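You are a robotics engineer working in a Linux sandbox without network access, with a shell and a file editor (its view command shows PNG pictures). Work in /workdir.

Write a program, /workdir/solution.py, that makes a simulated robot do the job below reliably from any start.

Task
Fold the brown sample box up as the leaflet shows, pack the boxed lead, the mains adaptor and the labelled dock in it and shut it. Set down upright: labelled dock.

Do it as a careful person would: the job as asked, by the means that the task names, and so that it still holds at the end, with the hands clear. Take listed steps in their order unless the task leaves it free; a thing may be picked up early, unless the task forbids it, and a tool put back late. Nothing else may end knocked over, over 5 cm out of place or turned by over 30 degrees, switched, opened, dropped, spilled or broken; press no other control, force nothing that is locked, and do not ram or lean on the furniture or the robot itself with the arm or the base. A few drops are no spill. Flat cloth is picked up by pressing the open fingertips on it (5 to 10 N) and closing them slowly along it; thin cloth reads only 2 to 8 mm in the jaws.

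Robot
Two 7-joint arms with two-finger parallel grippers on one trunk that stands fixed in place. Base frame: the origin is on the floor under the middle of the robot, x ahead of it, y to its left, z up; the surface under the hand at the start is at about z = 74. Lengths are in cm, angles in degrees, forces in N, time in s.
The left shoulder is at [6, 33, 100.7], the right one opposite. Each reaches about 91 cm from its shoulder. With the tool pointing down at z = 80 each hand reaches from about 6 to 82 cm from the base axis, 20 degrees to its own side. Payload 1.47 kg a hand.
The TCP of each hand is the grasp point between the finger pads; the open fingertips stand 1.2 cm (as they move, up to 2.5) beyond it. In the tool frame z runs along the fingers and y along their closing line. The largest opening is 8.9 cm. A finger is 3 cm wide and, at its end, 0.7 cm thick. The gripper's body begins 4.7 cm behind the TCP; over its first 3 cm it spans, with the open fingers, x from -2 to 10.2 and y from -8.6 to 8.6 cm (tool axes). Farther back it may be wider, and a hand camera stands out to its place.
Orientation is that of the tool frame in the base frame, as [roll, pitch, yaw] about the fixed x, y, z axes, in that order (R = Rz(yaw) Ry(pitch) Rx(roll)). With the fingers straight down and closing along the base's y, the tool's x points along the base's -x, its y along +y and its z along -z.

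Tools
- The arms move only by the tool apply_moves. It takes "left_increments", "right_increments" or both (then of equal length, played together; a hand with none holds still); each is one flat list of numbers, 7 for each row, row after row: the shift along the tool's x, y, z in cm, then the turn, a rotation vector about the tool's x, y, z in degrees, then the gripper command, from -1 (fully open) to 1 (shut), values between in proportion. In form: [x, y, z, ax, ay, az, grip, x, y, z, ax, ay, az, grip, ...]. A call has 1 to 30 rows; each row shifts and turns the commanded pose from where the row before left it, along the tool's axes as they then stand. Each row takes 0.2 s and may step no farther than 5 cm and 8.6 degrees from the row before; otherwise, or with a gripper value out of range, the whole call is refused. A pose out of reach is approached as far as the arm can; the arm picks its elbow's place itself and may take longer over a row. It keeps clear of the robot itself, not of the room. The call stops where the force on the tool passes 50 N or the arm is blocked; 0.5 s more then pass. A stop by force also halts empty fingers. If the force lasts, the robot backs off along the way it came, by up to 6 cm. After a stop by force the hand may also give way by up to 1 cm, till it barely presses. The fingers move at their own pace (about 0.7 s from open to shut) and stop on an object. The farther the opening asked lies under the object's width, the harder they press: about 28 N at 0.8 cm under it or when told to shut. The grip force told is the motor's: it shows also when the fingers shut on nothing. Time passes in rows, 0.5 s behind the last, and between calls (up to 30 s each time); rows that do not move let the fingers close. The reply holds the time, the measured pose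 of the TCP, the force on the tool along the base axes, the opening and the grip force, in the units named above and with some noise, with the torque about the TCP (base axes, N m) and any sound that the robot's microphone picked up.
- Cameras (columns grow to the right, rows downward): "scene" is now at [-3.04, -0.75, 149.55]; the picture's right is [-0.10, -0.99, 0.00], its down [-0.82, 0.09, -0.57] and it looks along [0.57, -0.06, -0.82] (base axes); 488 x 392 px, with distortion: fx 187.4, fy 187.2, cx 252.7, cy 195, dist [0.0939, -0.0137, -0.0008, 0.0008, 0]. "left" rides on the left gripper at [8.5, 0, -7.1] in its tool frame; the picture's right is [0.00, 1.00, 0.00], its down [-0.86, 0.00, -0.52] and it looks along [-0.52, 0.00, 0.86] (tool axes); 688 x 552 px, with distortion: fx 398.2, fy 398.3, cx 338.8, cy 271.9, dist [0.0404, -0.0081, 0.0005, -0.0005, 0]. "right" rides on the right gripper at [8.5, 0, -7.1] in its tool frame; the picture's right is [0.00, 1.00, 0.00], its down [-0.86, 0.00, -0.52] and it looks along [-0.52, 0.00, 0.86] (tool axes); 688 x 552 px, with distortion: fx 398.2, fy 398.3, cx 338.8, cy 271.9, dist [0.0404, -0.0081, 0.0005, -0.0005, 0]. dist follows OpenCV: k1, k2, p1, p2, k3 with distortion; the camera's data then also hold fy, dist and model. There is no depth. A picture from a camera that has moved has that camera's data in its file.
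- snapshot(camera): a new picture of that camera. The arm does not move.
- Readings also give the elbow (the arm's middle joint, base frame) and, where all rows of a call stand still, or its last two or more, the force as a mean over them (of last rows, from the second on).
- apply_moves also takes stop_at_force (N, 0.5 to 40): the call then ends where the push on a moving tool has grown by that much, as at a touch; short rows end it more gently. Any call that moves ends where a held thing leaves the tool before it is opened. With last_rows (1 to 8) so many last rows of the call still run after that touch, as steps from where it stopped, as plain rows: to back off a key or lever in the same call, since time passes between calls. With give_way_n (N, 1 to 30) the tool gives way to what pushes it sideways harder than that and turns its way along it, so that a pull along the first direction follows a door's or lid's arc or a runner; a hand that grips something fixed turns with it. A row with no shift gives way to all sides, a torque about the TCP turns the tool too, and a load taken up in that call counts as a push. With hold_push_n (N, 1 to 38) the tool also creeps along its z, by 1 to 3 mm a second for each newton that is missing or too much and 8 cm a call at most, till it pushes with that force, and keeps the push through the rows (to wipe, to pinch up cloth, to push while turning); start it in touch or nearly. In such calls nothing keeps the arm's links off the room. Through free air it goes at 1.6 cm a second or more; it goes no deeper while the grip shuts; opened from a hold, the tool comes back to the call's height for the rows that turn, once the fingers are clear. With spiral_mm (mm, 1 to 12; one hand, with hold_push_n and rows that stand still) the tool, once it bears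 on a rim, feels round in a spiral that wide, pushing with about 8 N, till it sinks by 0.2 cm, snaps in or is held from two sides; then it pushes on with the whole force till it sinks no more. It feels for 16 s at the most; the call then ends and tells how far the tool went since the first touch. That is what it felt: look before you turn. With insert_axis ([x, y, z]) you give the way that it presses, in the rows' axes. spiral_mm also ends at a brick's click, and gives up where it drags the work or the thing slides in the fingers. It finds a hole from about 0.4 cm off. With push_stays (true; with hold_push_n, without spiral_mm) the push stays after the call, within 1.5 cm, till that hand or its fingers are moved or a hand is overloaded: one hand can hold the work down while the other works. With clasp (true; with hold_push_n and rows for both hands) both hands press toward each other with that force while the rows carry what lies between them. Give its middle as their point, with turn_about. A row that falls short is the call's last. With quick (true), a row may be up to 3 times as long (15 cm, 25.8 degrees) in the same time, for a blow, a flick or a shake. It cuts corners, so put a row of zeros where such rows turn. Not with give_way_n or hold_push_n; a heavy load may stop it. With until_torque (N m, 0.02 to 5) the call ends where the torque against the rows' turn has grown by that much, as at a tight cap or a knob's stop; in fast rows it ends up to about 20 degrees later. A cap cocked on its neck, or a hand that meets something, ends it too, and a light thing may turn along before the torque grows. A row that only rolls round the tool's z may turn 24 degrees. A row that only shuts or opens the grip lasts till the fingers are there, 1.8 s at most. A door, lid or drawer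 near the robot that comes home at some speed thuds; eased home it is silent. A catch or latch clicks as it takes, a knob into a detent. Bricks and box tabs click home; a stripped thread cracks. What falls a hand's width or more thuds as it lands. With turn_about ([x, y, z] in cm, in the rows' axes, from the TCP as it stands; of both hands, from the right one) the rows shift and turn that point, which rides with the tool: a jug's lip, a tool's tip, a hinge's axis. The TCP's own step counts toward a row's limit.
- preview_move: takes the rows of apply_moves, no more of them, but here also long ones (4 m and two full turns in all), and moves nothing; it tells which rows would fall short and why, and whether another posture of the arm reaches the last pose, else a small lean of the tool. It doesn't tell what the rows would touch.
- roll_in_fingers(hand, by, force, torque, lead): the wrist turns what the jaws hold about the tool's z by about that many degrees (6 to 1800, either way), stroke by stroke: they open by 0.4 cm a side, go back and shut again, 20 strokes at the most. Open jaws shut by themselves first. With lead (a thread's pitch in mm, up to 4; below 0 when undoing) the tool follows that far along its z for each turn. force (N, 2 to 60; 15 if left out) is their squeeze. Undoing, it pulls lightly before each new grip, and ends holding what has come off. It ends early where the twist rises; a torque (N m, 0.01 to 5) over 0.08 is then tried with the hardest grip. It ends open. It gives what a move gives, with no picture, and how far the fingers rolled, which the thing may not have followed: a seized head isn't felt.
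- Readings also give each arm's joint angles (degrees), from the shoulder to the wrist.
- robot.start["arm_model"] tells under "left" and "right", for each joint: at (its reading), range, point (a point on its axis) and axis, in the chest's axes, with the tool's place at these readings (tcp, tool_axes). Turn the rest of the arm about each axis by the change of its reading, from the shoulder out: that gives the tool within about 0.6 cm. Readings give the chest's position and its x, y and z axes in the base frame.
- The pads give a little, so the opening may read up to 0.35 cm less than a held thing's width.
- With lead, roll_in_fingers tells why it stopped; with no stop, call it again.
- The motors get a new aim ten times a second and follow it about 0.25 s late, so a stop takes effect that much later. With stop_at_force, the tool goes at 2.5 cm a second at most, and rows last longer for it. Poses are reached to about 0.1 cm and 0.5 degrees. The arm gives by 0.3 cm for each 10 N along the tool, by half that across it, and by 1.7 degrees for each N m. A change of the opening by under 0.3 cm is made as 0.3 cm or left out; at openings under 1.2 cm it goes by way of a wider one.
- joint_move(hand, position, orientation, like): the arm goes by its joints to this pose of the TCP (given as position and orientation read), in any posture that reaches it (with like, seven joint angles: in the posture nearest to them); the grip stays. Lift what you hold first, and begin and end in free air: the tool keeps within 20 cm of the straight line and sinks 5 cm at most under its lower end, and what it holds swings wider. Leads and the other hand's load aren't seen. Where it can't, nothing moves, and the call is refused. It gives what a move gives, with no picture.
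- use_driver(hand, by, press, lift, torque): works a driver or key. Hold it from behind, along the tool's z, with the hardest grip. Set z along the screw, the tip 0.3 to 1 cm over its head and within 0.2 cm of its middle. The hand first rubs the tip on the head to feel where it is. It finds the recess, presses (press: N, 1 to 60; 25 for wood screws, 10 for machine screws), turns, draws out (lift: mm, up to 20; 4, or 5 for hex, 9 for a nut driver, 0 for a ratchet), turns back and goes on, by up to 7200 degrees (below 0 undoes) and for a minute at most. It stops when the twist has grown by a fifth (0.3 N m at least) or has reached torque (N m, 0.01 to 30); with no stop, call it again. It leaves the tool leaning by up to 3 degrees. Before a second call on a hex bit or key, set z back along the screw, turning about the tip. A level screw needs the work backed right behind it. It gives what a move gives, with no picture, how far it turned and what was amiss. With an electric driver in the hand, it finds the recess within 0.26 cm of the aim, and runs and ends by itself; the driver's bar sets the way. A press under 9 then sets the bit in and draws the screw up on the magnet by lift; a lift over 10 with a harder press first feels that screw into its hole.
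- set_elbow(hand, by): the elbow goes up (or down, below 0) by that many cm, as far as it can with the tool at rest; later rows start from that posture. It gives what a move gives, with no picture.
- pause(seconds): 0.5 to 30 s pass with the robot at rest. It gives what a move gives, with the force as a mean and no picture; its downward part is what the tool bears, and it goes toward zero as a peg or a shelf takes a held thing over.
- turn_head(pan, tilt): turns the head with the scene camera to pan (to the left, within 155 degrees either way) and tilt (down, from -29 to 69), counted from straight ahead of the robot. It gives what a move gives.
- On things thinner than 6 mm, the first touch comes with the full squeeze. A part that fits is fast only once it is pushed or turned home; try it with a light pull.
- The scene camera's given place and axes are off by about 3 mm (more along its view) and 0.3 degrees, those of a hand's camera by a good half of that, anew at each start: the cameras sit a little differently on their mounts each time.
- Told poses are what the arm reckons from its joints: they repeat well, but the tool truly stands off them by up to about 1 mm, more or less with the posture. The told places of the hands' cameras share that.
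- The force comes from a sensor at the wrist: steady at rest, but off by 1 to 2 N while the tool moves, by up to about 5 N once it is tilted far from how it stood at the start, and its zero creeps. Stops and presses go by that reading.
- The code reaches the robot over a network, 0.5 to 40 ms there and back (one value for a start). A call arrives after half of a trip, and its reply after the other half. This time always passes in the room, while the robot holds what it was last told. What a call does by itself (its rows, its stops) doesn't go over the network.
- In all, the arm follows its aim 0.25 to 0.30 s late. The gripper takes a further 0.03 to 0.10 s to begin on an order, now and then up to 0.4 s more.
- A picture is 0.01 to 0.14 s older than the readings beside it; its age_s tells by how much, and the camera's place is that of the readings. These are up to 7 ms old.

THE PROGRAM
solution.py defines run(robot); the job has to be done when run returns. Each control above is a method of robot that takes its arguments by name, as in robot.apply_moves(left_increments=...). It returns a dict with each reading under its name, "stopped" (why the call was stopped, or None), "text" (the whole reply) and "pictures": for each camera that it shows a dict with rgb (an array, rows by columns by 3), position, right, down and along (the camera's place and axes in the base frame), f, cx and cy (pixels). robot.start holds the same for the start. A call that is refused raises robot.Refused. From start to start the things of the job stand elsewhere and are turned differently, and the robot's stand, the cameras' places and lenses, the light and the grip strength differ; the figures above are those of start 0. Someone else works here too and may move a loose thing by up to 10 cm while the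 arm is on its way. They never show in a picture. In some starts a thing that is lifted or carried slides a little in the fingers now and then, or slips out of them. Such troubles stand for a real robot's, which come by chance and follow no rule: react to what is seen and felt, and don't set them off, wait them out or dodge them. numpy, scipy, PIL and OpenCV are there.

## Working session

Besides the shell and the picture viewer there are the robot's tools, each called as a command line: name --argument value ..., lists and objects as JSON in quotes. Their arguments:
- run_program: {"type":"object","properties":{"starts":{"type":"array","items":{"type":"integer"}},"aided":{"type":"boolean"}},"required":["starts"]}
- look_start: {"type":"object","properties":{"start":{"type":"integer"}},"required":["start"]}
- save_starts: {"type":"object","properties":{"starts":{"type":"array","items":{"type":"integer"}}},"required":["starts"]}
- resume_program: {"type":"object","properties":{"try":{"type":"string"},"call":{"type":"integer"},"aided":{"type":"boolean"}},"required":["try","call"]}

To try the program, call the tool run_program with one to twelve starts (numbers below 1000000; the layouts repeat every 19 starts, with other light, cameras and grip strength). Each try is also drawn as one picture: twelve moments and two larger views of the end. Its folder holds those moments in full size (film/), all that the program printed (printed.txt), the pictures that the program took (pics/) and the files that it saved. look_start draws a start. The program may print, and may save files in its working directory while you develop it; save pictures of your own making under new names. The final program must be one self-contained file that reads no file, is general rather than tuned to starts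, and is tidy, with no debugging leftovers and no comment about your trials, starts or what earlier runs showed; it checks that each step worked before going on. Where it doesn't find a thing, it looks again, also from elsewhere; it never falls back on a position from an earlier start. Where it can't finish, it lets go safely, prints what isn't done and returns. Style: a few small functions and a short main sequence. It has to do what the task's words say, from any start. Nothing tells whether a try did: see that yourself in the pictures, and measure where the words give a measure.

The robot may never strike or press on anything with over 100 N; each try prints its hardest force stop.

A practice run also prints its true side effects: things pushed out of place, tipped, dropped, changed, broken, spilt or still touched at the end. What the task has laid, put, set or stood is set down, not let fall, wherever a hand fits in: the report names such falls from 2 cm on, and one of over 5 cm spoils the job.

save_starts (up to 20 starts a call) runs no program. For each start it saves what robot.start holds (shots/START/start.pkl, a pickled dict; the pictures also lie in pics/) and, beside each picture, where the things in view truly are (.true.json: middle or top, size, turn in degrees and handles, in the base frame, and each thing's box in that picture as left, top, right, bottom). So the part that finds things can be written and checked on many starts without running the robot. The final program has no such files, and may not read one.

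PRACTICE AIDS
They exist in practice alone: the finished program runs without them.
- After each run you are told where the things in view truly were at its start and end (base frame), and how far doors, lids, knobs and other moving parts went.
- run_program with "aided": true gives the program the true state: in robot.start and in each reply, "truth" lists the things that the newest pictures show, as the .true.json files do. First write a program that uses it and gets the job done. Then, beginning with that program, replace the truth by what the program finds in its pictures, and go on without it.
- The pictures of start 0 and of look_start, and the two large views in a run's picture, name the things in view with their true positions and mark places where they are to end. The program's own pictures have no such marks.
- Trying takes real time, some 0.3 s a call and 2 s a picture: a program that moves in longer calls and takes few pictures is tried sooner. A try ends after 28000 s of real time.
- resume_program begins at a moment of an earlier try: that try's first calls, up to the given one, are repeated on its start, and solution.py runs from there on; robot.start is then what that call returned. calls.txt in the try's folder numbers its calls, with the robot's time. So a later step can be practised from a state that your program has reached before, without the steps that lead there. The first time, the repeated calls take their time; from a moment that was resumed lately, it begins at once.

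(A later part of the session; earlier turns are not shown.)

```bash
cd /workdir; cat src/c_arms.py src/d_job.py
```

```text
# ---------------------------------------------------------------- arms

OPEN = 8.89
CLEAR = TABLE + 18              # height of the TCP at which a hand may travel
SHOULDER = {"left": (6, 33, 100.7), "right": (6, -33, 100.7)}
PARK = {"left": ((40, 58, 102), (-36, 0, 0, 90, 0, 85, -36)), "right": ((54, -31, 102), (2, 3, 0, 105, 0, 70, 2))}


def reach(opening):
    """How far the fingertips stand beyond the TCP."""
    return np.sqrt(5.5 ** 2 - (3.5465 - (OPEN - opening) / 2) ** 2) - 2.99


def moved(pose, shift=0, turn=np.eye(3), pivot=0):
    """A pose (position, axes, opening) turned about a pivot and shifted."""
    return pivot + shift + turn @ (pose[0] - pivot), turn @ pose[1], pose[2]


def opened(pose, opening):
    return pose[0], pose[1], opening


def backed(pose, distance):
    return moved(pose, -distance * pose[1][:, 2])


def within_reach(hand, pose):
    """The pose, drawn toward the shoulder as far as the arm's length demands."""
    x, y, z = pose[0] - 25 * pose[1][:, 2] - SHOULDER[hand]
    return moved(pose, np.array([x, y, 0]) * min(np.sqrt((70.5 ** 2 - z ** 2) / (x ** 2 + y ** 2)) - 1, 0))


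def between(start, end, share):
    turn = Rotation.from_matrix(start[1].T @ end[1]).as_rotvec()
    axes = start[1] @ Rotation.from_rotvec(share * turn).as_matrix()
    return start[0] + share * (end[0] - start[0]), axes, start[2] + share * (end[2] - start[2])


def increment(start, end):
    turn = Rotation.from_matrix(start[1].T @ end[1]).as_rotvec(degrees=True)
    return np.r_[start[1].T @ (end[0] - start[0]), turn, np.clip(1 - 2 * end[2] / OPEN, -1, 1)]


class Arms:
    """Moves the hands through poses in the base frame."""

    def __init__(self, robot):
        self.robot, self.reading, self.clicked = robot, dict(robot.start), False
        self.aim = {hand: (*self.measured(hand), OPEN) for hand in PARK}

    def call(self, control, **arguments):
        try:
            reply = getattr(self.robot, control)(**arguments)
        except self.robot.Refused as refusal:
            raise Trouble(f"{control} was refused: {refusal}") from None
        self.reading = {**{k: v for k, v in self.reading.items() if "mean" not in k}, **reply}
        self.clicked |= bool(re.search("heard:.*click", reply["text"]))
        return reply

    def measured(self, hand):
        axes = Rotation.from_euler("xyz", self.reading[hand + "_orientation"], degrees=True).as_matrix()
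        return np.array(self.reading[hand + "_position"], float), axes

    def force(self, hand):
        return np.array(self.reading.get(hand + "_mean force", self.reading[hand + "_force"]), float)

    def holds(self, hand):
        return self.reading[hand + "_finger_force"] > 5 and self.reading[hand + "_opening"] > 0.15

    def sync(self, *hands):
        for hand in hands:
            self.aim[hand] = (*self.measured(hand), self.aim[hand][2])

    def correct(self, hand):
        """In free air, take over the measured place or axes where they are clearly off the aim."""
        aim, (position, axes) = self.aim[hand], self.measured(hand)
        shift, turn = np.linalg.norm(increment(aim, (position, axes, 0))[:6].reshape(2, 3), axis=1)
        self.aim[hand] = position if shift > 0.15 else aim[0], axes if turn > 0.45 else aim[1], aim[2]

    def rows(self, frames, step, turn):
        rows, last = [], self.aim
        for frame in frames:
            sizes = [abs(increment(last[hand], pose)) for hand, pose in frame.items()]
            count = int(max(max(np.linalg.norm(s[:3]) / step, np.linalg.norm(s[3:6]) / turn) for s in sizes) - 1e-6) + 1
            rows += [{hand: between(last[hand], pose, (i + 1) / count) for hand, pose in frame.items()} for i in range(count)]
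            last = frame
        return rows

    def play(self, frames, step=3.0, turn=8.0, settle=0, carrying=False, **options):
        """Go through frames ({hand: pose}). True where the touch asked for in the options ended the move."""
        rows = self.rows(frames + frames[-1:] * settle, step, turn)
        while rows:
            hands, poses = list(rows[0]), [self.aim] + rows[:30]
            increments = {hand + "_increments": np.ravel([increment(a[hand], b[hand]) for a, b in zip(poses, poses[1:])]).tolist()
                          for hand in hands}
            reply = self.call("apply_moves", **increments, **options)
            stopped, short = reply["stopped"] or "", re.search(".*out of reach.*", reply["text"])
            row = re.search(r"row (\d+)", stopped)
            done = min(int(row[1]) if row else 30, len(rows), 30)
            self.aim.update(rows[done - 1])
            rows = rows[done:]
            if stopped or short or "hold_push_n" in options:
                self.sync(*hands)
            if "as much as was asked" in stopped:
                return True
            if short or stopped and (carrying or "left the tool" not in stopped):
                raise Trouble(stopped or short[0])
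            if stopped:
                rows = self.rows(rows or [poses[-1]], step, turn)
        return False

    def move(self, hand, *poses, **options):
        return self.play([{hand: pose} for pose in poses], **options)

    def grip(self, hand, opening):
        self.move(hand, opened(self.aim[hand], opening), settle=3)

    def rise(self, hand, height=CLEAR):
        pose, lift = self.aim[hand], height - self.aim[hand][0][2]
        if lift > 2:
            self.move(hand, moved(pose, lift / 2 * Z), within_reach(hand, moved(pose, lift * Z)), settle=1)
            self.correct(hand)

    def travel(self, hand, goal):
        """Up, across and down; a wide turn goes by way of the camera pointing ahead."""
        self.rise(hand)
        start = self.aim[hand]
        over = within_reach(hand, moved(goal, max(start[0][2] - goal[0][2], CLEAR - goal[0][2], 0) * Z))
        via = [((start[0] + over[0]) / 2, down(X), goal[2])] if start[1][:, 0] @ goal[1][:, 0] < -0.3 else []
        self.move(hand, *via, over, goal, step=4, settle=1)
        self.correct(hand)

    def swing(self, hand, pose, posture):
        """Go by the joints, in the posture nearest to the given one."""
        angles = Rotation.from_matrix(pose[1]).as_euler("xyz", degrees=True)
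        self.call("joint_move", hand=hand, position=pose[0].tolist(), orientation=angles.tolist(), like=list(map(float, posture)))
        self.aim[hand] = (*pose[:2], self.aim[hand][2])
        self.correct(hand)

    def straddle(self, hand, pose, approach=6.5):
        """Slide the open fingers over an edge of the card."""
        self.travel(hand, backed(pose, approach))
        if self.move(hand, pose, step=0.5, stop_at_force=8):
            raise Trouble("the fingers came down on the card")

    def press(self, hand, pose, force):
        """Set the fingertips down on what lies just under `pose` and leave them pushing straight down."""
        self.travel(hand, moved(pose, 7 * Z))
        self.move(hand, pose, step=0.5, stop_at_force=10)
        if self.measured(hand)[0][2] > pose[0][2] + 1.5:
            raise Trouble("something is in the fingers' way")
        self.move(hand, self.aim[hand], settle=7 + 8 * (force > 30), hold_push_n=force, push_stays=True, insert_axis=(-self.aim[hand][1][2]).tolist())

    def park(self, *hands):
        for hand in hands:
            if self.holds(hand):
                self.grip(hand, min(self.reading[hand + "_opening"] + 2, OPEN))
            self.rise(hand)
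        for hand in hands:
            position, posture = PARK[hand]
            if np.linalg.norm(self.aim[hand][0] - position) > 2:
                self.rise(hand, position[2] - 4)
                self.swing(hand, (np.array(position, float), down(X)), posture)


# ---------------------------------------------------------------- the robot at the box

class Job(Arms):
    """The arms together with what is known of the box and the table."""

    def __init__(self, robot):
        super().__init__(robot)
        self.state, self.shapes, self.postures = new_state(), [], []
        self.edge = self.tray = self.tray_end = None

    @property
    def far(self):
        """The sign of v on the side of the box away from the robot."""
        return -np.sign(self.state["yaw"])

    def hand(self, end):
        """The hand at the front (1) or back (-1) end of the box."""
        return "left" if end * self.state["yaw"] > 0 else "right"

    def end(self, hand):
        return 1 if hand == self.hand(1) else -1

    def point(self, point):
        origin, box = placed(self.state)
        return origin + box @ point

    def axis(self, direction):
        return placed(self.state)[1] @ direction

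    def pose(self, point, axes, opening=0.0, spot=(0, 0, 0)):
        """The pose that puts `spot` (tool axes, from the middle of the fingertips) at `point` (box axes)."""
        axes = self.axis(axes)
        return self.point(point) - axes @ (spot + reach(opening) * Z), axes, opening

    def finger(self, u, z, lean=0, opening=0.0, forward=0.0):
        """On the centre line, the jaws closing along u, the wrist leaning toward the front."""
        return self.pose((u, 0, z), rot(Y, lean) @ down(self.far * Y), opening, (0, self.far * forward, 0))

    def view(self, camera):
        view = View(camera, self.call("snapshot", camera=camera)["pictures"][camera])
        view.mask["card"][:, :int(((self.edge or 9) - MAP_CORNER[0]) / MAP_STEP)] = 0
        return view

    def above(self, hand, u, camera=None):
        camera = self.end(hand) * X if camera is None else camera
        self.travel(hand, within_reach(hand, self.pose((u, 0, 24), down(camera))))
        return self.view(hand)

    def fits(self, *views, free=()):
        """Fit the box to the views, trying the shapes that it may have now; a bad fit changes nothing."""
        state = dict(self.state)
        good = fit_box(views, state, [self.postures, self.shapes], free)
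        self.state.update(state if good else {})
        return good

    def check(self, *views, free=()):
        if not self.fits(*views, free=free):
            raise Trouble("the box is not where it was")

    def confirm(self):
        """Make sure from the head's camera that nothing has moved the box."""
        state = dict(self.state)
        if not fit_box([self.view("scene")], state, []) or np.linalg.norm(placed(state)[0] - placed(self.state)[0]) > 1.3:
            raise Trouble("the box is not where it was")

    def look(self, hand, u, camera=None):
        """Measure the box from a hand above it and from the head."""
        self.check(self.above(hand, u, camera), self.view("scene"))

    def survey(self):
        """With the hands out of the way, search the whole table for the box and the tray."""
        self.park("left", "right")
        for pan, tilt in ((8, 55), (25, 50), (-10, 60)):
            self.call("turn_head", pan=pan, tilt=tilt)
            view = self.view("scene")
            self.state = search_box(view, self.state, self.postures, range(0, 360, 5) if self.edge is None else range(-40, 41, 5))
            marks = table_marks(view)
            if marks and self.fits(view):
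                self.edge, self.tray, self.tray_end = marks
                return
        raise Trouble("the box or the tray is not to be seen")

    def insist(self, action, tries=3):
        """Repeat an action till it tells that its result shows; after trouble, find the box anew."""
        for attempt in range(tries):
            try:
                if action(attempt):
                    return
                trouble = Trouble("it does not stay as it should")
            except Trouble as error:
                trouble = error
                self.survey()
                self.play([{hand: opened(self.aim[hand], OPEN) for hand in PARK}], settle=3)
            print("Not yet:", trouble)
        raise trouble

    def station(self, name):
        """Where the middle of the base is to lie, so that the hands reach and the card stays off the tray."""
        lid_to_tray = self.state["yaw"] > 0
        near = max(48, self.edge + 21.5)
        y = max(25, self.tray_end + 40) if lid_to_tray else max(21, self.tray_end + 26)
        lid_x, pack_x = max(43.5 if lid_to_tray else 47, self.edge + 19.5), max(43, self.edge + 7)
        lid_y, pack_y = (y + 3.5, max(64 - pack_x, self.tray_end + 34)) if lid_to_tray else (self.tray_end + 18,) * 2
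        return np.array({"near": (near, y), "work": (min(near, 53, self.edge + 24), y), "lid": (lid_x, lid_y), "pack": (pack_x, pack_y)}[name])

    def astray(self, station, slack=1):
        """The shift and the turn that would bring the box to a station; None if it is there."""
        shift = np.r_[self.station(station) - (self.state["x"], self.state["y"]), 0]
        turn = 90 * np.sign(self.state["yaw"]) - self.state["yaw"]
        return (shift, turn) if max(abs(shift[0]) / 1.4, abs(shift[1]) / 2, abs(turn) / 4) > slack else None

    def drag(self, hands, shift, turn, **options):
        middle = self.point((0, 0, 0))
        frames = [{hand: moved(self.aim[hand], share * shift, rot(Z, share * turn), middle) for hand in hands}
                  for share in np.linspace(0, 1, 7)[1:]]
        self.play(frames, step=0.7, turn=2, settle=1, **options)
        self.state.update(x=middle[0] + shift[0], y=middle[1] + shift[1], yaw=self.state["yaw"] + turn)

    def touch(self, end):
        """Press on one end of the card, as far out as the hand reaches and the table bears it."""
        def overreach(u):
            place = self.point((u, 0, 0))[:2]
            return max(self.edge + 4 - place[0], 0) + max(np.linalg.norm(place - SHOULDER[self.hand(end)][:2]) - 64, 0)
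        places = (-34, -29, -24, -19) if end < 0 else (19, 12, 5, -2) if self.state["front"] < 5 else (-2,)
        self.pin(self.hand(end), self.finger(min(places, key=overreach), 0.8, 15 * end), 12)

    def slide_to(self, station, slack=1):
        """Draw the card over the table, a fingertip on each of its ends."""
        for _ in range(4):
            if not (way := self.astray(station, slack)):
                return
            self.touch(1)
            self.touch(-1)
            self.confirm()
            self.drag(PARK, *way, hold_push_n=12)
            self.survey()
        raise Trouble("the card does not slide to its place")

    def tipped(self, pose, angle):
        """A pose turned about the crease of the back wall, as the base rises."""
        return moved(pose, turn=rot(self.axis(Y), -angle), pivot=self.point((-8.65, 0, HALF)))

    def take_front_wall(self):
        """Pinch the double front wall with the left hand and set the base flat."""
        self.park("right")
        self.look("left", 5 * self.end("left"))
        grip, tilt = self.finger(8.3, 2.5, opening=3.5), self.state["base"]
        self.straddle("left", self.tipped(grip, tilt))
        self.grip("left", 0.3)
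        if not 0.5 < self.reading["left_opening"] < 1.6:
            raise Trouble("the front wall is not in the fingers")
        self.move("left", *[self.tipped(opened(grip, 0.3), angle) for angle in np.linspace(tilt, 0, 5)], step=1.5)
        self.state["base"] = 0

    def carry_to(self, station, flat=False):
        """Move the standing box by its front wall."""
        for _ in range(3):
            if not self.astray(station) and not (flat and self.state["base"] > 2):
                return
            self.take_front_wall()
            if way := self.astray(station):
                self.drag(["left"], *way)
            self.grip("left", 3)
            self.survey()
        raise Trouble("the box does not come to its place")

    def pin(self, hand, pose, force):
        """Press with one hand, the other making room first."""
        other = self.hand(-self.end(hand))
        if self.end(other) * self.axis(X) @ (self.aim[other][0] - pose[0]) < 18:
            self.park(other)
        self.press(hand, pose, force)

    def hold(self, hand, u, force, v=0):
        """Pin the card to the table, leaning away from the other hand."""
        end = self.end(hand)
        self.pin(hand, self.pose((u, v, 0.7), rot(Y, 30 * end) @ down(end * X), spot=(1.6, 0, 0)), force)


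class Panel:
    """A panel that lies on the table, worked by the back of the shut fingers."""

    def __init__(self, job, hand, crease, outward, length):
        self.job, self.hand, self.crease, self.outward, self.length = job, hand, np.array([*crease, 0]), outward, length
        self.axes = down(job.end(hand) * X if outward[1] else job.far * Y)
        self.back = -0.6 * np.sign(self.axes[:, 1] @ outward) * Y

    def at(self, r, z):
        return self.job.pose(self.crease + r * self.outward + z * Z, self.axes, spot=self.back)

    def arc(self, angle):
        """The pose that holds the panel at this angle: by its edge while it is low, later by its face."""
        if angle < 90:
            r, z = self.length * cs(angle)
            return self.at(r + HALF + 0.3, max(0.5, z - 2.4))
        return self.at(*((0, HALF) + min(5, self.length - 0.6) * cs(angle) + HALF * cs(angle - 90)))

    def corner(self, side):
        position, axes, _ = self.job.aim[self.hand]
        return position + axes @ (self.back + 1.6 * side * X + reach(0) * Z)

    def prise(self, push=10):
        """Push on the edge, rock the finger so that a corner gets under it, and lift till the crease gives."""
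        job, hand = self.job, self.hand
        outward, along = job.axis(self.outward), job.axis(self.axes[:, 0])
        swivel = np.cross(along, outward)
        corner = job.point(self.crease + (self.length + 0.9) * self.outward) - 1.6 * along
        start = moved(self.at(self.length + 0.9, 0.5), turn=rot(swivel, 5), pivot=corner)
        job.travel(hand, moved(start, 7 * Z))
        if job.move(hand, start, step=0.5, stop_at_force=8):
            raise Trouble("something is in the fingers' way")
        job.move(hand, start, settle=1)
        zero = job.force(hand)
        on_table = {"hold_push_n": float(np.clip(4 + zero[2], 1, 8))}
        job.move(hand, moved(start, -0.4 * Z), step=0.15, settle=1)
        job.move(hand, job.aim[hand], settle=3, **on_table)
        for stroke in range(8):
            felt = job.force(hand) - zero
            lack = push - (felt @ outward - 0.4 * felt[2])
            if lack < 1.5:
                break
            job.move(hand, moved(job.aim[hand], -(min(0.6, 0.06 * lack) if stroke else 0.9) * outward), step=0.1, settle=1, **on_table)
        job.move(hand, moved(job.aim[hand], 0.1 * Z, rot(np.cross(Z, along), 10), self.corner(1)), turn=2.5)
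        job.move(hand, moved(job.aim[hand], 0.1 * Z + 0.25 * outward, rot(swivel, -10), self.corner(-1)), turn=2.5)
        first = np.degrees(0.6 / self.length)
        shifts = [self.length * (cs(angle) - cs(first)) @ np.array([outward, Z]) for angle in np.linspace(first, 53, 16)[1:]]
        job.move(hand, *[moved(job.aim[hand], shift) for shift in shifts], step=0.6)
        job.move(hand, moved(job.aim[hand], 4 * outward), step=1, settle=1)
        job.correct(hand)

    def sweep(self, top):
        """Get behind the lifted edge and push the panel up to `top`."""
        job, hand = self.job, self.hand
        job.travel(hand, self.at(self.length + 1, 1.2))
        job.move(hand, *map(self.arc, np.arange(25, top, 5)), self.arc(top), step=1, settle=2)

    def fold(self, top):
        """Bend the panel past where it is to rest, let the crease take, and draw the finger off."""
        self.sweep(top)
        self.job.call("pause", seconds=5)
        self.job.move(self.hand, *map(self.arc, np.linspace(top, 90, 4)), self.at(2, 6), self.at(2, 11), step=2)
```

```bash
cd /workdir; cat src/e_steps.py
```

```text
# ---------------------------------------------------------------- folding

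def uncover(job):
    """If a cloth lies over an end of the blank, draw the blank from under it, unless the cloth comes along."""
    covered = cloth_reach(job.view("scene"), job.state)
    while covered is not None:
        end = -np.sign(covered)
        job.press(job.hand(end), job.finger(12 if end > 0 else -22, 0.6, 6 * end), 12)
        job.drag([job.hand(end)], 4 * end * job.axis(X), 0, hold_push_n=15)
        job.survey()
        before, covered = covered, cloth_reach(job.view("scene"), job.state)
        if covered is not None and abs(covered) < abs(before) + 2.5:
            raise Trouble("a cloth is caught on the card and does not slide off it")


def find_box(job):
    """Find the blank, lay it along the table's edge and learn from it how the cameras sit."""
    def action(_):
        job.slide_to("near")
        views = [job.view("scene")]
        for hand, u in zip(PARK, (2, -22) if job.state["yaw"] > 0 else (-14, 14)):
            views += [job.above(hand, u, camera) for camera in (X, job.far * Y, -X)]
            job.park(hand)
        job.check(*views, free={(camera, i): error for camera in MOUNT_ERROR for i, error in enumerate(MOUNT_ERROR[camera])})
        return True
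    job.survey()
    uncover(job)
    job.insist(action)


def bend(job, name, panel, prepare, top, wanted, along=()):
    """Prise a flat panel up and fold it, farther each time, till it rests at the wanted angle."""
    def action(attempt):
        prepare()
        job.look(panel.hand, panel.crease[0])
        if job.state[name] < 10:
            panel.prise()
        panel.fold(top + min(2 * max(wanted + 2 - job.state[name], 0), 8) * (job.state[name] > 45))
        job.look(panel.hand, panel.crease[0])
        return job.state[name] >= wanted - 2 * attempt
    job.shapes = [{name: angle, **{other: -15 * (angle > 70) for other in along}} for angle in (0, 20, 40, 55, 70, 80, 90)]
    job.insist(action, 4)


def fold_sides(job):
    end = job.end("left")
    for s, station in ((-job.far, "near"), (job.far, "work")):
        def prepare():
            job.slide_to(station)
            job.hold("right", -5 * end, 26)
        panel = Panel(job, "left", (3 * end, 11.15 * s), s * Y, 6.35)
        bend(job, ("side", s), panel, prepare, 160, 85, [("ear", e, s) for e in (1, -1)])


def fold_ear(job, e, s, station):
    """Take an ear between the fingers from above and swing it in."""
    def fork(angle, height, opening):
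        """The farther the swing, the more the fingers lean in, or the ear would lever its side wall out."""
        swing = np.clip((angle - 40) / 80, 0, 1)
        up, lean = (np.array([0, *(cs(job.state["side", s] * (1 - swing) + end * swing) * (s, 1))]) for end in (90, 97))
        tip = (8.32 * e, 11.15 * s, HALF) + 4 * rot(up, -e * s * angle) @ (e * X) + height * up
        camera = -s * job.far * rot(lean, -e * s * angle) @ (e * X)
        return job.pose(tip, np.c_[camera, np.cross(camera, lean), -lean], opening)

    def action(_):
        job.slide_to(station, 1.5)
        job.hold("right", -28 if job.state["yaw"] > 0 else 20, 15, -6 * s)
        job.look("left", 5 * e, e * X)
        angle = min(job.state["ear", e, s], 60)
        job.straddle("left", fork(angle, 3.5, 5.5), 5.5)
        job.move("left", fork(angle, 3.5, 0.6), settle=4)
        job.move("left", *[fork(a, 3.5, 0.6) for a in np.linspace(angle, 145, 22)], settle=2)
        job.call("pause", seconds=6)
        job.move("left", *[fork(a, 3.5, 0.6) for a in np.linspace(145, 83, 9)], fork(83, 3.5, 2), fork(83, 11, 2), step=2)
        job.state["ear", e, s] = 83
        job.look("left", 5 * e, e * X)
        return job.state["ear", e, s] > 60
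    job.shapes = [{("ear", e, s): angle} for angle in (83, *range(-50, 40, 8))]
    job.insist(action)


def fold_ears(job):
    for s, station in ((job.far, "work"), (-job.far, "near")):
        for e in (job.end("left"), job.end("right")):
            fold_ear(job, e, s, station)


def roll_inner_wall(job, hand):
    """With one finger outside the front wall, roll the inner wall down with the other."""
    def outside(angle):
        return job.finger(*((8.65, HALF) + 5.1 * cs(angle) + HALF * cs(angle - 90)), 48, 8.8, 4.4)

    def rolled(angle):
        (u, z), lean = (7.9, 6.4) + (4 + (angle - 180) / 33) * cs(angle) + HALF * cs(angle - 90), (245 - angle) / 3.3
        opening = (8.9 - u) / cs(lean)[0]
        return job.finger(8.9, z - opening * cs(lean)[1], lean, opening, opening / 2)

    start = min(job.state["front"], 60) - 12
    job.travel(hand, backed(outside(start), 9))
    job.move(hand, outside(start), step=1.5)
    over = [job.finger(8.95, 5.1, lean, 5.8, 2.9) for lean in (48, 48, 48, 48, 30)]
    job.move(hand, *map(outside, np.linspace(start, 88, 12)), *over, step=0.5, turn=3, settle=1)
    jammed = job.move(hand, *map(rolled, range(180, 246, 5)), step=0.2, turn=2, settle=1, stop_at_force=18)
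    if jammed or job.reading[hand + "_opening"] > 4.8:
        raise Trouble("the inner wall catches on the ears")


def press_tabs(job, hand):
    """Pinch the double wall low down, leaning out a while to lift the tabs over the floor, and press them home with the palm."""
    def slanted(z, opening):
        return job.pose((8.3, 2 * job.far, z), rot(X, 30 * job.far) @ down(job.far * Y), opening)

    stages = ((3.0, 0), (2.5, 4), (2.0, 8), (1.5, 11), (1.2, 5), (0.9, 0))
    pinch = [opened(job.finger(8.85, 0.9, lean, opening, opening / 2), max(opening - 0.9, 0)) for opening, lean in stages]
    job.move(hand, *pinch, step=0.08, turn=1, settle=8)
    job.grip(hand, 0.95)
    job.move(hand, job.finger(8.35, 2.6, 0, 0.95), slanted(2.4, 0.95), step=0.5, turn=4, settle=1)
    job.move(hand, slanted(1.7, 0.95), slanted(1.7, 0.45), step=0.3, settle=3)
    for _ in range(16):
        if job.clicked:
            break
        force, along = job.force(hand), job.axis(Y)
        shift = 0.04 * (force @ along) * along - np.clip((43 - np.linalg.norm(force)) / 45, 0, 0.4) * Z
        job.move(hand, moved(job.aim[hand], shift), step=0.15, settle=2)
    job.move(hand, slanted(1.7, 0.45), slanted(1.7, 3), settle=3)


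def seat_wall_top(job):
    job.pin(job.hand(1), job.finger(7.9, 7.3), 38)
    job.rise(job.hand(1))


def fold_front(job):
    hand = job.hand(1)
    panel = Panel(job, hand, (8.65, 0), X, 12.95)

    def prepare():
        job.slide_to("work", 3)
        job.hold(job.hand(-1), -4, 24)
        job.look(hand, 14)

    def raise_wall(_):
        prepare()
        if job.state["front"] < 5:
            panel.prise()
        panel.sweep(80)
        circle = [job.finger(*((8.6, 6.6) + 5 * cs(angle))) for angle in range(90, 227, 8)]
        job.move(hand, *circle, step=0.4, settle=10, stop_at_force=20)
        reached = np.argmin([np.linalg.norm(pose[0] - job.aim[hand][0]) for pose in circle])
        job.move(hand, *circle[reached::-2], job.finger(14, 13), step=1.5)
        job.look(hand, 14)
        return job.state["front"] > 35 and job.state["top"] + job.state["inner"] > 55

    def roll(attempt):
        if attempt:
            prepare()
        if job.state["front"] < 80:
            roll_inner_wall(job, hand)
        else:
            job.straddle(hand, job.finger(8.95, 2.5, 0, 3.2, 1.6))
        press_tabs(job, hand)
        job.look(hand, 8)
        return job.state["front"] > 80 and (job.clicked or attempt > 2)

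    stages = ((0, 0, 0), (10, 5, 0), (45, 8, 4), (52, 31, 55), (52, 37, 70), (90, 80, 100))
    job.shapes = [dict(zip(("front", "top", "inner"), angles)) for angles in stages]
    job.insist(raise_wall)
    job.clicked = False
    job.insist(roll, 4)
    seat_wall_top(job)
    job.state.update(front=90, top=90, inner=90)


def fold_back(job):
    """Tip the box back by its front wall, so that the table bends the back wall up."""
    def action(_):
        job.take_front_wall()
        tipped = [job.tipped(job.aim["left"], angle) for angle in range(0, 81, 5)]
        job.move("left", *tipped, step=1.5)
        job.call("pause", seconds=4)
        job.move("left", *tipped[::-1], step=1.5, settle=1)
        job.grip("left", 3)
        job.survey()
        return job.state["back"] > 6
    job.shapes = []
    job.postures = [{"base": tipped * angle, "back": angle} for tipped in (0, 1) for angle in (0.1, 6, 12, 18, 25, 33)]
    job.insist(action)


def bend_lid(job):
    """Bend the flap and the wings while the front hand pins the lid."""
    def pin(station, u, lean):
        job.carry_to(station)
        job.pin(job.hand(1), job.finger(u, 0.8, lean), 25)

    hand = job.hand(-1)
    bend(job, "flap", Panel(job, hand, (-31.26, 0), -X, 5.44), lambda: pin("lid", -23, 40), 102, 52)
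    for s, station in ((-job.far, "lid"), (job.far, "pack")):
        bend(job, ("wing", s), Panel(job, hand, (-25.2, 10.7 * s), s * Y, 5.6), lambda: pin(station, -17.5, 25), 158, 87)
```

```bash
cd /workdir; cat src/f_pack.py; cat dev.py
```

```text
# ---------------------------------------------------------------- packing

def hover(job, pose):
    """Bring the right hand to a pose with its elbow kept in, away from whatever stands beside the table."""
    tuck, camera = np.clip(1.5 * (pose[0][0] - 46), -25, 25), np.degrees(np.arctan2(pose[1][1, 0], pose[1][0, 0]))
    job.swing("right", within_reach("right", pose), (tuck, 0, -tuck, 120, 0, 55, -camera))


def sight(job, item):
    """Look for an item with the right hand's camera; if it shows, note where it lies."""
    found, match = fit_item(job.view("right"), job.state, item)
    item.update({key: found[key] for key in ("x", "y", "yaw") if match > 0.55})
    return match > 0.55


def grasp_pose(item, height):
    camera, opening = np.r_[cs((item["yaw"] + 65) % 180 - 65), 0], item["width"] + 2.1
    return np.array([item["x"], item["y"], TABLE + height + reach(item["width"])]), down(camera), opening


def locate(job, item):
    """Search the tray, the box and the table between them, and end over the item with the jaws square to it."""
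    box = job.point((0, 0, 0))[:2]
    for x, y in (job.tray, box - (0, 4), (job.tray + box) / 2, job.tray + (10, 6), job.tray + (-6, 6)):
        job.park("right")
        job.grip("right", OPEN)
        hover(job, (np.array([x, y, TABLE + 28]), rot(Y, -20) @ down(X), OPEN))
        if sight(job, item):
            for _ in range(3):
                place = np.array([item["x"], item["y"]])
                hover(job, grasp_pose(item, 17))
                if not sight(job, item):
                    break
                if np.linalg.norm(place - (item["x"], item["y"])) < 1.5:
                    return
    raise Trouble("it is not to be seen")


def pick(job, item):
    job.move("right", grasp_pose(item, 8))
    if job.move("right", grasp_pose(item, 0.65), step=0.5, stop_at_force=5) and job.aim["right"][0][2] > grasp_pose(item, 1.2)[0][2]:
        raise Trouble("the fingers came down on something")
    job.grip("right", item["width"] - item["squeeze"])
    if not job.holds("right"):
        job.grip("right", 1.5)
    if not job.holds("right"):
        raise Trouble("the fingers missed it")


def set_down(job, goal):
    """Lower what the right hand holds till it stands, and let go."""
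    if not job.move("right", moved(goal, 1.2 * Z), step=0.5, stop_at_force=4, carrying=True):
        job.move("right", moved(goal, -0.6 * Z), step=0.12, stop_at_force=3, carrying=True)
    job.grip("right", job.reading["right_opening"] + 1.4)


def carry(job, goal):
    """Take what the right hand holds over the card to its place; after trouble, take it back."""
    start = job.aim["right"]
    corners = np.vstack([solid.reshape(-1, 3) for solid in box_solids(job.state)])
    lift = (corners[corners[:, 1] < job.state["y"] + 12, 2].max() - TABLE + 1.5) * Z
    try:
        job.move("right", moved(start, lift), moved(goal, lift), step=2, turn=6, settle=1, carrying=True)
        job.confirm()
    except Trouble:
        if job.holds("right"):
            job.move("right", moved(start, lift), step=2, turn=6, carrying=True)
            set_down(job, start)
        raise
    set_down(job, goal)


def pack_item(job, item):
    def action(_):
        job.carry_to("pack", flat=True)
        locate(job, item)
        pick(job, item)
        u, beyond = item["place"]
        goal = job.pose((u, job.far * beyond, 0.6), down(job.end("left") * X), job.aim["right"][2])
        carry(job, goal)
        job.rise("right", goal[0][2] + 17)
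        return sight(job, item) and np.linalg.norm(goal[0][:2] - (item["x"], item["y"])) < 2
    job.insist(action, 5)


def pack(job):
    job.shapes = []
    job.survey()
    for item in ITEMS.values():
        pack_item(job, {**item, "x": job.tray[0], "y": job.tray[1], "yaw": 0.0})


# ---------------------------------------------------------------- shutting

def raise_lid(job):
    """Swing the lid up by its near wing, so that it comes to rest high enough for a finger to get under it."""
    hand, s = job.hand(-1), -job.far
    job.park(job.hand(1))
    job.look(hand, -22)
    flat = job.pose((-22.4, s * (10.7 + 3.4 * cs(job.state["wing", s])[0]), 3.6), rot(Y, -50) @ down(X))
    at = lambda angle, opening: opened(job.tipped(flat, -angle), opening)
    rest = job.state["back"]
    job.straddle(hand, at(rest, 4), 8)
    job.grip(hand, 0)
    job.move(hand, *[at(angle, 0) for angle in np.linspace(rest, 78, 16)], step=1.5)
    job.call("pause", seconds=3)
    job.move(hand, *[at(angle, 0) for angle in np.linspace(78, 32, 11)], step=1.5)
    job.grip(hand, 3)
    job.move(hand, backed(job.aim[hand], 14))


def close_lid(job):
    """The back hand turns the lid over; the front hand keeps the box from sliding and tucks the flap in."""
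    front, back = job.hand(1), job.hand(-1)

    def ahead(u, z):
        return job.pose((u, 0, z), rot(Y, 30) @ down(X), 7, (-1.6, 0, 0))

    def behind(wall, lid, along, lean=55):
        point = (-8.65, HALF) + 6.3 * cs(180 - wall) + along * cs(180 - wall - lid) + HALF * cs(270 - wall - lid)
        return job.finger(*point, -lean, forward=0.6)

    def on_lid(lid):
        """While no hand holds the box back, the finger keeps its place on the lid, or it would drag the box along."""
        return behind(91, lid, np.interp(lid, (30, 55, 80, 89), (6, 11, 11, 13.3)), np.interp(lid, (72, 89), (55, 41)))

    def on_flap(lid, flap, along):
        return ahead(*((-8.65, 6.45) + 16.31 * cs(90 - lid) + along * cs(90 - lid - flap) + HALF * cs(180 - lid - flap)))

    job.travel(front, ahead(13, 5.3))
    job.move(front, ahead(8.9, 5.3), step=1)
    job.travel(back, job.finger(-35, 9, -47, forward=0.6))
    job.move(back, job.finger(-34, 2.7, -47, forward=0.6), job.finger(-29, 2.7, -47, forward=0.6), step=1.5)
    job.move(back, *[behind(wall, 0, 14, 47) for wall in np.linspace(15, 55, 6)],
             *[behind(wall, 0, along) for wall, along in np.linspace((55, 14), (90, 6), 7)], step=1.2, settle=1)
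    job.move(back, *map(on_lid, range(5, 56, 5)), step=0.4, settle=1)
    job.move(front, ahead(12.5, 5.5), ahead(12.5, 15.5), on_flap(60, 35, 4.3), step=2, settle=1)
    tuck = ((60, 58, 4.3), (61, 70, 4.1), (62, 82, 3.9), (63, 94, 3.7), (65, 105, 3.5), (70, 105, 3.3), (75, 105, 2.8))
    frames = [{front: on_flap(*stage), back: on_lid(stage[0] - 3)} for stage in tuck]
    job.play([*frames, {**frames[-1], back: on_lid(78)}], step=0.25, settle=2)
    job.move(front, ahead(12, 9), ahead(12, 5.3), ahead(9, 5.3), step=1.5)
    if job.move(back, *map(on_lid, (83, 87, 89)), step=0.3, stop_at_force=14):
        raise Trouble("the lid catches on something")
    job.move(back, job.aim[back], settle=15, hold_push_n=12, insert_axis=(-job.aim[back][1][2]).tolist())
    job.rise(back)


def shut(job):
    def action(_):
        if job.state["back"] < 18:
            raise_lid(job)
        job.park(job.hand(-1))
        job.look(job.hand(1), 5)
        if job.state["back"] < 12:
            return False
        try:
            close_lid(job)
        finally:
            job.move(job.hand(1), moved(job.aim[job.hand(1)], 6 * job.axis(X)))    # out from under the flap
        job.park(job.hand(-1))
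        job.look(job.hand(1), 5)
        return job.state["lid"] > 84
    job.postures = [{"base": 0, "back": back, "lid": lid, "flap": 87 if lid > 80 else 60} for back, lid in
                    ((90, 91), (90, 75), (88, 58), (75, 45), (60, 30), (45, 20), (33, 0), (25, 0), (18, 0), (12, 0), (5, 0))]
    job.insist(action, 4)
    seat_wall_top(job)
    job.survey()
    if job.state["lid"] < 80:
        raise Trouble("the lid has sprung open")


STEPS = {"finding the blank": find_box, "folding the sides": fold_sides, "folding the ears": fold_ears,
         "folding the front wall": fold_front, "folding the back wall": fold_back,
         "bending the flap and the wings": bend_lid, "packing": pack, "shutting the lid": shut}


def run(robot):
    job, left_to_do = Job(robot), list(STEPS)
    try:
        for name, step in STEPS.items():
            step(job)
            left_to_do.remove(name)
        print("The box is folded, packed and shut.")
    except Trouble as trouble:
        print(f"Not done: {', '.join(left_to_do)} ({trouble}).")
        with contextlib.suppress(Trouble):
            job.park("left", "right")


# ================================================================ development wrapper (not in the final file)
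import os, pickle, sys, time, traceback
np.set_printoptions(precision=1, suppress=True, linewidth=200)
LOG = open("log.txt", "w", buffering=1)
TRUE = {"side": "%s side", "wing": "%s lid wing", "front": "front wall", "top": "wall top", "inner": "inner wall",
        "back": "back wall", "lid": "lid", "flap": "lid flap"}
def true_name(k):
    lr = lambda s: "right" if s > 0 else "left"
    if isinstance(k, str): return TRUE.get(k)
    if k[0] == "ear": return f"{lr(k[2])} {'front' if k[1] > 0 else 'back'} ear"
    return TRUE[k[0]] % lr(k[1])
def short(k): return k[:2] if isinstance(k, str) else k[0][0] + "".join("+" if x > 0 else "-" for x in k[1:])
def log(*a): print(*a, file=LOG)
def where():
    f, n = sys._getframe(), []
    while f: n.append(f.f_code.co_name); f = f.f_back
    skip = ("play", "move", "insist", "action", "run", "<module>", "<lambda>", "call", "where", "control", "dev_insist", "_run", "dev_fits", "<listcomp>", "dev_main")
    n = n[:n.index("run")] if "run" in n else n
    return "<".join([x for x in n if x not in skip][:3])
class Proxy:
    def __init__(s, robot, n):
        s.robot, s.start, s.Refused, s.n, s.T, s.t = robot, robot.start, robot.Refused, n, {}, 0
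        s.note(robot.start)
    def note(s, r):
        t = r.get("truth", []); t = t if isinstance(t, list) else t["things"]
        for x in t: s.T[x["name"].replace("brown sample box ", "")] = x
        s.t = r.get("t", s.t)
    def changes(s):
        out, seen = [], s.__dict__.setdefault("seen", {})
        for k in PANELS:
            t = s.T.get(true_name(k), {}).get("now")
            if t is not None and abs(t - seen.get(k, 0)) >= 1: seen[k] = t; out.append(f"{short(k)}={t:.0f}")
        for k, t in s.T.items():
            if "now" not in t and "centre" in t:
                p = np.array([*t["centre"], t.get("yaw", 0), t.get("tilt", 0)])
                if k not in seen: seen[k] = p
                if max(abs(p - seen[k]) / (0.4, 0.4, 0.4, 3, 3)) > 1: seen[k] = p; out.append(f"{k.split()[-1]}{p}")
        return "{" + " ".join(out) + "}" if out else ""
    def __getattr__(s, name):
        def control(**k):
            try: r = getattr(s.robot, name)(**k)
            except s.Refused as e:
                log("REFUSED", name, where(), e); raise
            s.n += 1; s.note(r)
            w = where(); hands = [h for h in PARK if h + "_increments" in k or k.get("hand") == h]
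            txt = " ".join(f"{h[0]}{np.array(r[h + '_position'])} F{np.array(r.get(h + '_mean force', r[h + '_force']))} w{r[h + '_opening']:.1f}/{r[h + '_finger_force']:.0f}"
                           + (f" q{np.round(r[h + '_joint angles']).astype(int)} e{np.array(r[h + '_elbow'])}" if name != "apply_moves" or w.startswith("travel") else "") for h in hands)
            odd = [l for l in r.get("text", "").split("\n") if l and not l.startswith(("t:", "left_", "right_", "chest", "head", "stopped", "STOPPED", "stops so far", "truth", "taken")) and "joints allow" not in l]
            log(f"{s.n} {s.t:.0f}s {name[:5]} {k.get('camera', '')} {where()} {txt}", s.changes(), "STOP " + r["stopped"] if r.get("stopped") else "", "!! " + " | ".join(odd)[:300] if odd else "")
            return r
        return control
def compare(job, state):
    T = job.robot.T; b = T.get("brown sample box")
    out = f"({state['x']:.1f},{state['y']:.1f},{state['yaw']:.1f})"
    if b: out += f" err({state['x'] - b['centre'][0]:.1f},{state['y'] - b['centre'][1]:.1f},{wrap(state['yaw'] - b['yaw'] + 90):.1f}) tilt {state['base']:.0f}/{b['tilt']}"
    for k in PANELS:
        if k == "base": continue
        t = T.get(true_name(k), {}).get("now")
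        if abs(state[k]) > 0.5 or t and abs(t) > 1.5: out += f" {short(k)}={state[k]:.0f}" + (f"/{t:.0f}" if t is not None else "")
    return out
_fit_box, _refine, _insist, _fit_item, _run = fit_box, refine, Job.insist, fit_item, run
JOB, FITTED = [], []
def refine(*a):
    FITTED.append(_refine(*a)); return FITTED[-1]
def fit_box(views, state, doubts, free=()):
    before, t0 = dict(state), time.time()
    good = _fit_box(views, state, doubts, free)
    job = JOB[0]
    pickle.dump(dict(before=before, after=state, doubts=doubts, free=free, views=[v.n for v in views], truth=job.robot.T), open(f"fit_{job.robot.n:03d}.pkl", "wb"))
    log("   FIT" if good else "   BADFIT", f"{FITTED[-1]:.0f}cm {time.time() - t0:.1f}s", compare(job, state))
    if free: log("   mounts", np.round(100 * np.array([state[k] for k in dict(free)])).astype(int))
    return good
def fit_item(view, box, state):
    pickle.dump(dict(box=box, item=state, view=view.n, truth=JOB[0].robot.T), open(f"item_{JOB[0].robot.n:03d}.pkl", "wb"))
    state, score = _fit_item(view, box, state)
    name = [k for k in ITEMS if ITEMS[k]["colour"] == state["colour"]][0]; t = JOB[0].robot.T.get(name)
    log("   ITEM", name, f"score {score:.2f} ({state['x']:.1f},{state['y']:.1f},{state['yaw']:.0f})", t and (t["centre"], t["yaw"], t["tilt"]))
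    return state, score
_view = Job.view
def dev_view(job, camera):
    v = _view(job, camera); v.n = (job.robot.n, camera); return v
Job.view = dev_view
def checkpoint(job, tag):
    data = {k: v for k, v in vars(job).items() if k not in ("robot", "reading")}
    pickle.dump(data, open(f"cp_{job.robot.n:03d}.pkl", "wb")); log(f"== CP {job.robot.n} {tag}")
def dev_insist(job, action, *a):
    checkpoint(job, where()); return _insist(job, action, *a)
Job.insist = dev_insist
_print = print
def print(*a, **k):
    _print(*a, **k)
    if "file" not in k: _print("## ", *a, file=LOG)
    if a and a[0] == "Not yet:":
        FAILS.append(1)
        if len(FAILS) >= MAXFAIL: raise RuntimeError("too many")
FAILS, MAXFAIL = [], 7
def run(robot):
    log(os.getcwd(), sys.argv, [k for k in robot.start if "left" not in k and "right" not in k])
    job = Job(Proxy(robot, RESUME_CALL)); JOB.append(job)
    if RESUME: vars(job).update(pickle.loads(RESUME))
    try:
        for step in PLAN():
            checkpoint(job, "STEP " + step.__name__); step(job)
        print("DONE")
    except Trouble as trouble:
        print("TROUBLE", trouble); log(traceback.format_exc()[-900:])
    except Exception:
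        print(traceback.format_exc()[-300:]); log(traceback.format_exc()[-1500:])
    checkpoint(job, "END")
    for c in ("scene",): job.view(c)
    print(f"t={job.robot.t:.0f} calls={job.robot.n}", compare(job, job.state))
```

```bash
cd /workdir; cat lg.sh sl.sh; cut -c1-220 runs/067_start98/log.txt | tail -70
```

```text
#!/bin/bash
# lg.sh run from to
awk -v a=$2 -v b=$3 '{n=$1+0; if ($1 ~ /^[0-9]+$/) cur=n; if (cur>=a && cur<=b) print}' runs/$1*/log.txt | sed -e 's/  */ /g; s/\[ /[/g; s/ \]/]/g; s/apply //' | cut -c1-${4:-230}
#!/bin/bash
sed -e 's/  */ /g; s/\[ /[/g; s/ \]/]/g; s/apply //; s/<shirt_test//; s/ 0\. 0\.\]/]/g; s/t-shirt/T/' runs/$1/log.txt | grep -E "^[0-9]|FIT|##" | awk -v a=$2 '{if ($1 ~ /^[0-9]+$/) cur=$1+0; if (cur>=a) print}' | cut -c1-${3:-190}
== CP 0 STEP probe
1 1046s snaps scene view<dev_view<probe  {fr=90 to=89 in=90 ba=90 li=52 fl=60 s+=90 w+=90 e-+=90 s-=89 e--=90}  
{'name': 'brown sample box', 'centre': [43.1, 21.5, 74.1], 'size': [22.3, 17.3, 0.3], 'yaw': 180.0, 'tilt': 0, 'foot_top_z': [74.0, 74.3]}
2 1053s apply  probe l[43.  30.6 83.1] F[ 1.5  3.3 -2. ] w7.0/1 r[43.2 17.9 85.4] F[-0.7 -4.8 10.8] w0.0/22 {li=60 fl=114 box[ 43.3  22.5  74.1 180.    0. ]}  
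3 1055s apply  probe l[43.1 30.6 82.9] F[-3.3 -0.9 15.9] w7.2/5 r[43.2 18.4 84.6] F[-0.4 -4.7  7.2] w0.0/21 {li=69 fl=125}  
4 1056s apply  probe l[43.1 34.3 83.4] F[0.  1.  1.6] w7.0/0 {li=72 fl=74 box[ 43.2  23.   74.1 179.    0. ]} STOP stopped in row 4 (left hand): the held thing left the tool; the commanded pose is now the measured one 
5 1058s apply  probe l[43.2 33.  80.1] F[-0.1 10.6 -0.4] w7.0/1 {li=70 fl=71 box[ 43.5  22.   74.1 180.    0. ]}  
6 1059s apply  probe r[43.6 18.9 85. ] F[-0.2 -1.1  4.9] w0.0/21 {fl=69 box[  43.5   22.1   74.1 -180.     0. ]} STOP stopped in row 6 (right hand): the force on the tool changed by as much as was asked; the commanded po
7 1060s apply  probe l[43.2 39.1 80. ] F[0.1 0.4 1.6] w7.0/0 {li=71 fl=68}  
8 1062s apply  rise<park<survey l[43.1 39.1 92. ] F[-0.1  0.7  1.4] w7.0/0   
9 1063s apply  rise<park<survey r[43.5 18.9 91.9] F[-0.1  0.9  2. ] w0.0/22 {ba=79 li=52 e-+=89 e--=89}  
10 1065s apply  rise<park<survey l[43.2 39.1 97.9] F[0.1 0.6 1.6] w7.0/0   
11 1068s joint  swing<park<survey l[ 40.   58.1 102.1] F[0.1 0.4 1.5] w7.0/0 q[-33 -11  -3 120  -1  71 -36] e[  5.6  33.1 130.5]   
12 1069s apply  rise<park<survey r[43.5 18.9 97.9] F[0.1 0.9 2.3] w0.0/22 {ba=59 li=46 fl=69 e-+=88 e--=87}  
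13 1071s joint  swing<park<survey r[ 54.  -31.1 102. ] F[-0.4 -0.4  0.2] w0.0/22 q[  9   0  -7 108   0  72   2] e[ 11.5 -32.8 130. ] {li=37 fl=68}  
14 1072s turn_  survey<probe    
15 1072s snaps scene view<dev_view<survey  {w-=92}  
   FIT 77cm 0.1s (44.2,22.2,90.2) err(0.7,0.1,0.2) tilt 0/0 fr=90/90 to=90/89 in=90/90 ba=50/59 li=25/37 fl=60/68 s+=90/90 w+=90/90 e++=90 e-+=90/88 s-=88/89 w-=90/92 e+-=90 e--=90/87
16 1075s apply  probe l[ 40.  58. 102.] F[-0.   0.5  1.4] w8.9/0 r[ 54. -31. 102.] F[-0.1 -0.4  0.2] w8.9/0   
== CP 16 STEP shut
== CP 16 shut
17 1078s apply  travel<above<look l[ 44.2  27.2 100.5] F[-0.2  0.6  1.5] w0.0/20 q[-31 -22  35 128  13  70  88] e[  1.8  26.9 129.5] {e-+=86 e--=86}  
18 1078s snaps left view<dev_view<above    
19 1078s snaps scene view<dev_view<look    
   FIT 122cm 0.2s (43.4,22.4,90.0) err(-0.1,0.3,0.0) tilt 0/0 fr=89/90 to=90/89 in=90/90 ba=49/59 li=27/37 fl=60/68 s+=90/90 w+=90/90 e++=90 e-+=90/86 s-=88/89 w-=91/92 e+-=90 e--=90/86
20 1082s apply  travel<close_lid<shut l[43.4 37.7 80.2] F[0.  0.6 1.7] w7.0/0 q[-32   8  12 139  35  50  43] e[ 14.5  37.1 128.9] {ba=42}  
21 1083s apply  close_lid<shut l[43.4 33.6 80.1] F[-0.2  0.7  1.6] w7.0/0   
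22 1086s apply  travel<close_lid<shut r[ 43.4 -15.   84.1] F[-0.1  1.   2. ] w0.0/21 q[ 16   4  -9 143  68  52 -47] e[ 13.2 -31.8 129.6]   
23 1089s apply  close_lid<shut r[43.3 -8.8 78. ] F[0.3 0.8 1.8] w0.0/21   
24 1095s apply  close_lid<shut r[43.4 10.6 88. ] F[0.4 0.7 2. ] w0.0/21 {ba=62 li=47 e-+=88 e--=88}  
25 1096s apply  close_lid<shut r[43.4 11.2 87.5] F[0.5 0.4 2. ] w0.0/20 {ba=65 li=48}  
26 1103s apply  close_lid<shut r[43.3 20.2 87.8] F[0.5 0.4 2.4] w0.0/21 {ba=90 li=56 e-+=90 e--=90 lead[ 47.4  22.3  75.3 -90.    0. ] adaptor[39.9 26.2 75.6 90.   0. ] dock[  39.7   19.1   76.7 -180.     0. ]}  
27 1104s apply  close_lid<shut r[43.4 20.5 87.7] F[0.5 0.2 2.4] w0.0/22 {li=58}  
28 1106s apply  close_lid<shut l[43.4 34.5 89.2] F[-0.1  0.5  1.6] w7.0/0   
29 1113s apply  close_lid<shut l[43.4 31.9 83.3] F[0.  2.5 0.9] w7.0/0 r[43.3 21.7 85.6] F[ 0.8 -0.5  4. ] w0.0/21 {ba=87 li=76 fl=98 box[ 43.6  22.4  74.1 180.    0. ] dock[ 39.7  19.   76.7 180.    0. ]}  
30 1115s apply  close_lid<shut l[43.4 32.  82.6] F[-0.2  3.1  0.4] w7.0/0 r[43.3 22.3 84. ] F[ 0.  -1.2  5.2] w0.0/21 {li=84 fl=93}  
31 1118s apply  close_lid<shut l[43.4 33.7 80.1] F[-0.3  0.7  1.5] w7.0/0   
32 1121s apply  close_lid<shut r[43.3 25.1 82.2] F[-0.9 -0.6  4.3] w0.0/21 {ba=90 li=93 fl=87}  
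33 1125s apply  close_lid<shut r[43.3 25.2 82.2] F[-2.4 -2.  11.3] w0.0/21 {e-+=91}  
34 1126s apply  rise<close_lid<shut r[43.3 25.2 91.2] F[0.2 0.9 1.7] w0.0/22 {e-+=90}  
35 1127s apply  shut l[43.4 39.7 80.1] F[-0.5  0.5  1.6] w7.0/0   
36 1129s apply  rise<park<shut r[43.4 25.2 98. ] F[0.1 0.7 1.6] w0.0/21   
37 1132s joint  swing<park<shut r[ 54.  -30.9 102. ] F[-0.1 -0.4  0.2] w0.0/21 q[  6   0  -3 108   0  72   3] e[ 11.5 -32.8 130. ]   
38 1133s apply  rise<travel<above l[43.4 39.8 92. ] F[-0.4  0.6  1.3] w7.0/0   
39 1135s apply  travel<above<look l[ 43.4  27.4 100.4] F[-0.6  0.2  1.7] w0.0/22 q[-23 -22  28 130  11  70  89] e[  1.   28.2 129.6]   
40 1135s snaps left view<dev_view<above    
41 1135s snaps scene view<dev_view<look    
   FIT 103cm 0.1s (43.5,22.7,89.8) err(-0.1,0.4,-0.2) tilt 0/0 fr=89/90 to=90/89 in=90/90 ba=86/90 li=87/93 fl=87/87 s+=90/90 w+=90/90 e++=90 e-+=90/90 s-=88/90 w-=91/91 e+-=90 e--=90/89
42 1139s apply  travel<press<pin l[43.5 30.5 90.7] F[-0.4  0.5  1.4] w0.0/22 q[-11 -14  15 141   4  52   0] e[  4.2  31.3 130.4]   
43 1142s apply  press<pin<seat_wall_top l[43.5 30.6 83.7] F[-0.4  0.2  1.4] w0.0/22   
44 1146s apply  press<pin<seat_wall_top l[43.6 30.5 83. ] F[-13.2   0.3  32.5] w0.0/21 {to=93 in=88 ba=88 fl=86}  
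45 1148s apply  rise<seat_wall_top<shut l[43.5 30.6 90.5] F[-0.4  0.6  1.2] w0.0/22   
46 1150s apply  rise<park<survey l[43.5 30.6 98. ] F[-0.2  0.8  1.3] w0.0/22   
47 1152s joint  swing<park<survey l[ 40.   57.9 102. ] F[-0.2  0.7  1.3] w0.0/22 q[-34 -11  -2 120   0  71 -36] e[  5.7  33.  130.5]   
48 1153s turn_  survey<shut    
49 1153s snaps scene view<dev_view<survey    
   FIT 90cm 0.1s (44.3,22.4,89.9) err(0.7,0.1,-0.1) tilt 0/0 fr=89/90 to=90/93 in=90/88 ba=89/88 li=91/92 fl=87/86 s+=90/90 w+=90/90 e++=90 e-+=90/90 s-=89/90 w-=91/91 e+-=90 e--=90/89
##  DONE
== CP 49 END
50 1153s snaps scene view<dev_view    
##  t=1153 calls=50 (44.3,22.4,89.9) err(0.7,0.1,-0.1) tilt 0/0 fr=89/90 to=90/93 in=90/88 ba=89/88 li=91/92 fl=87/86 s+=90/90 w+=90/90 e++=90 e-+=90/90 s-=89/90 w-=91/91 e+-=90 e--=90/89
```

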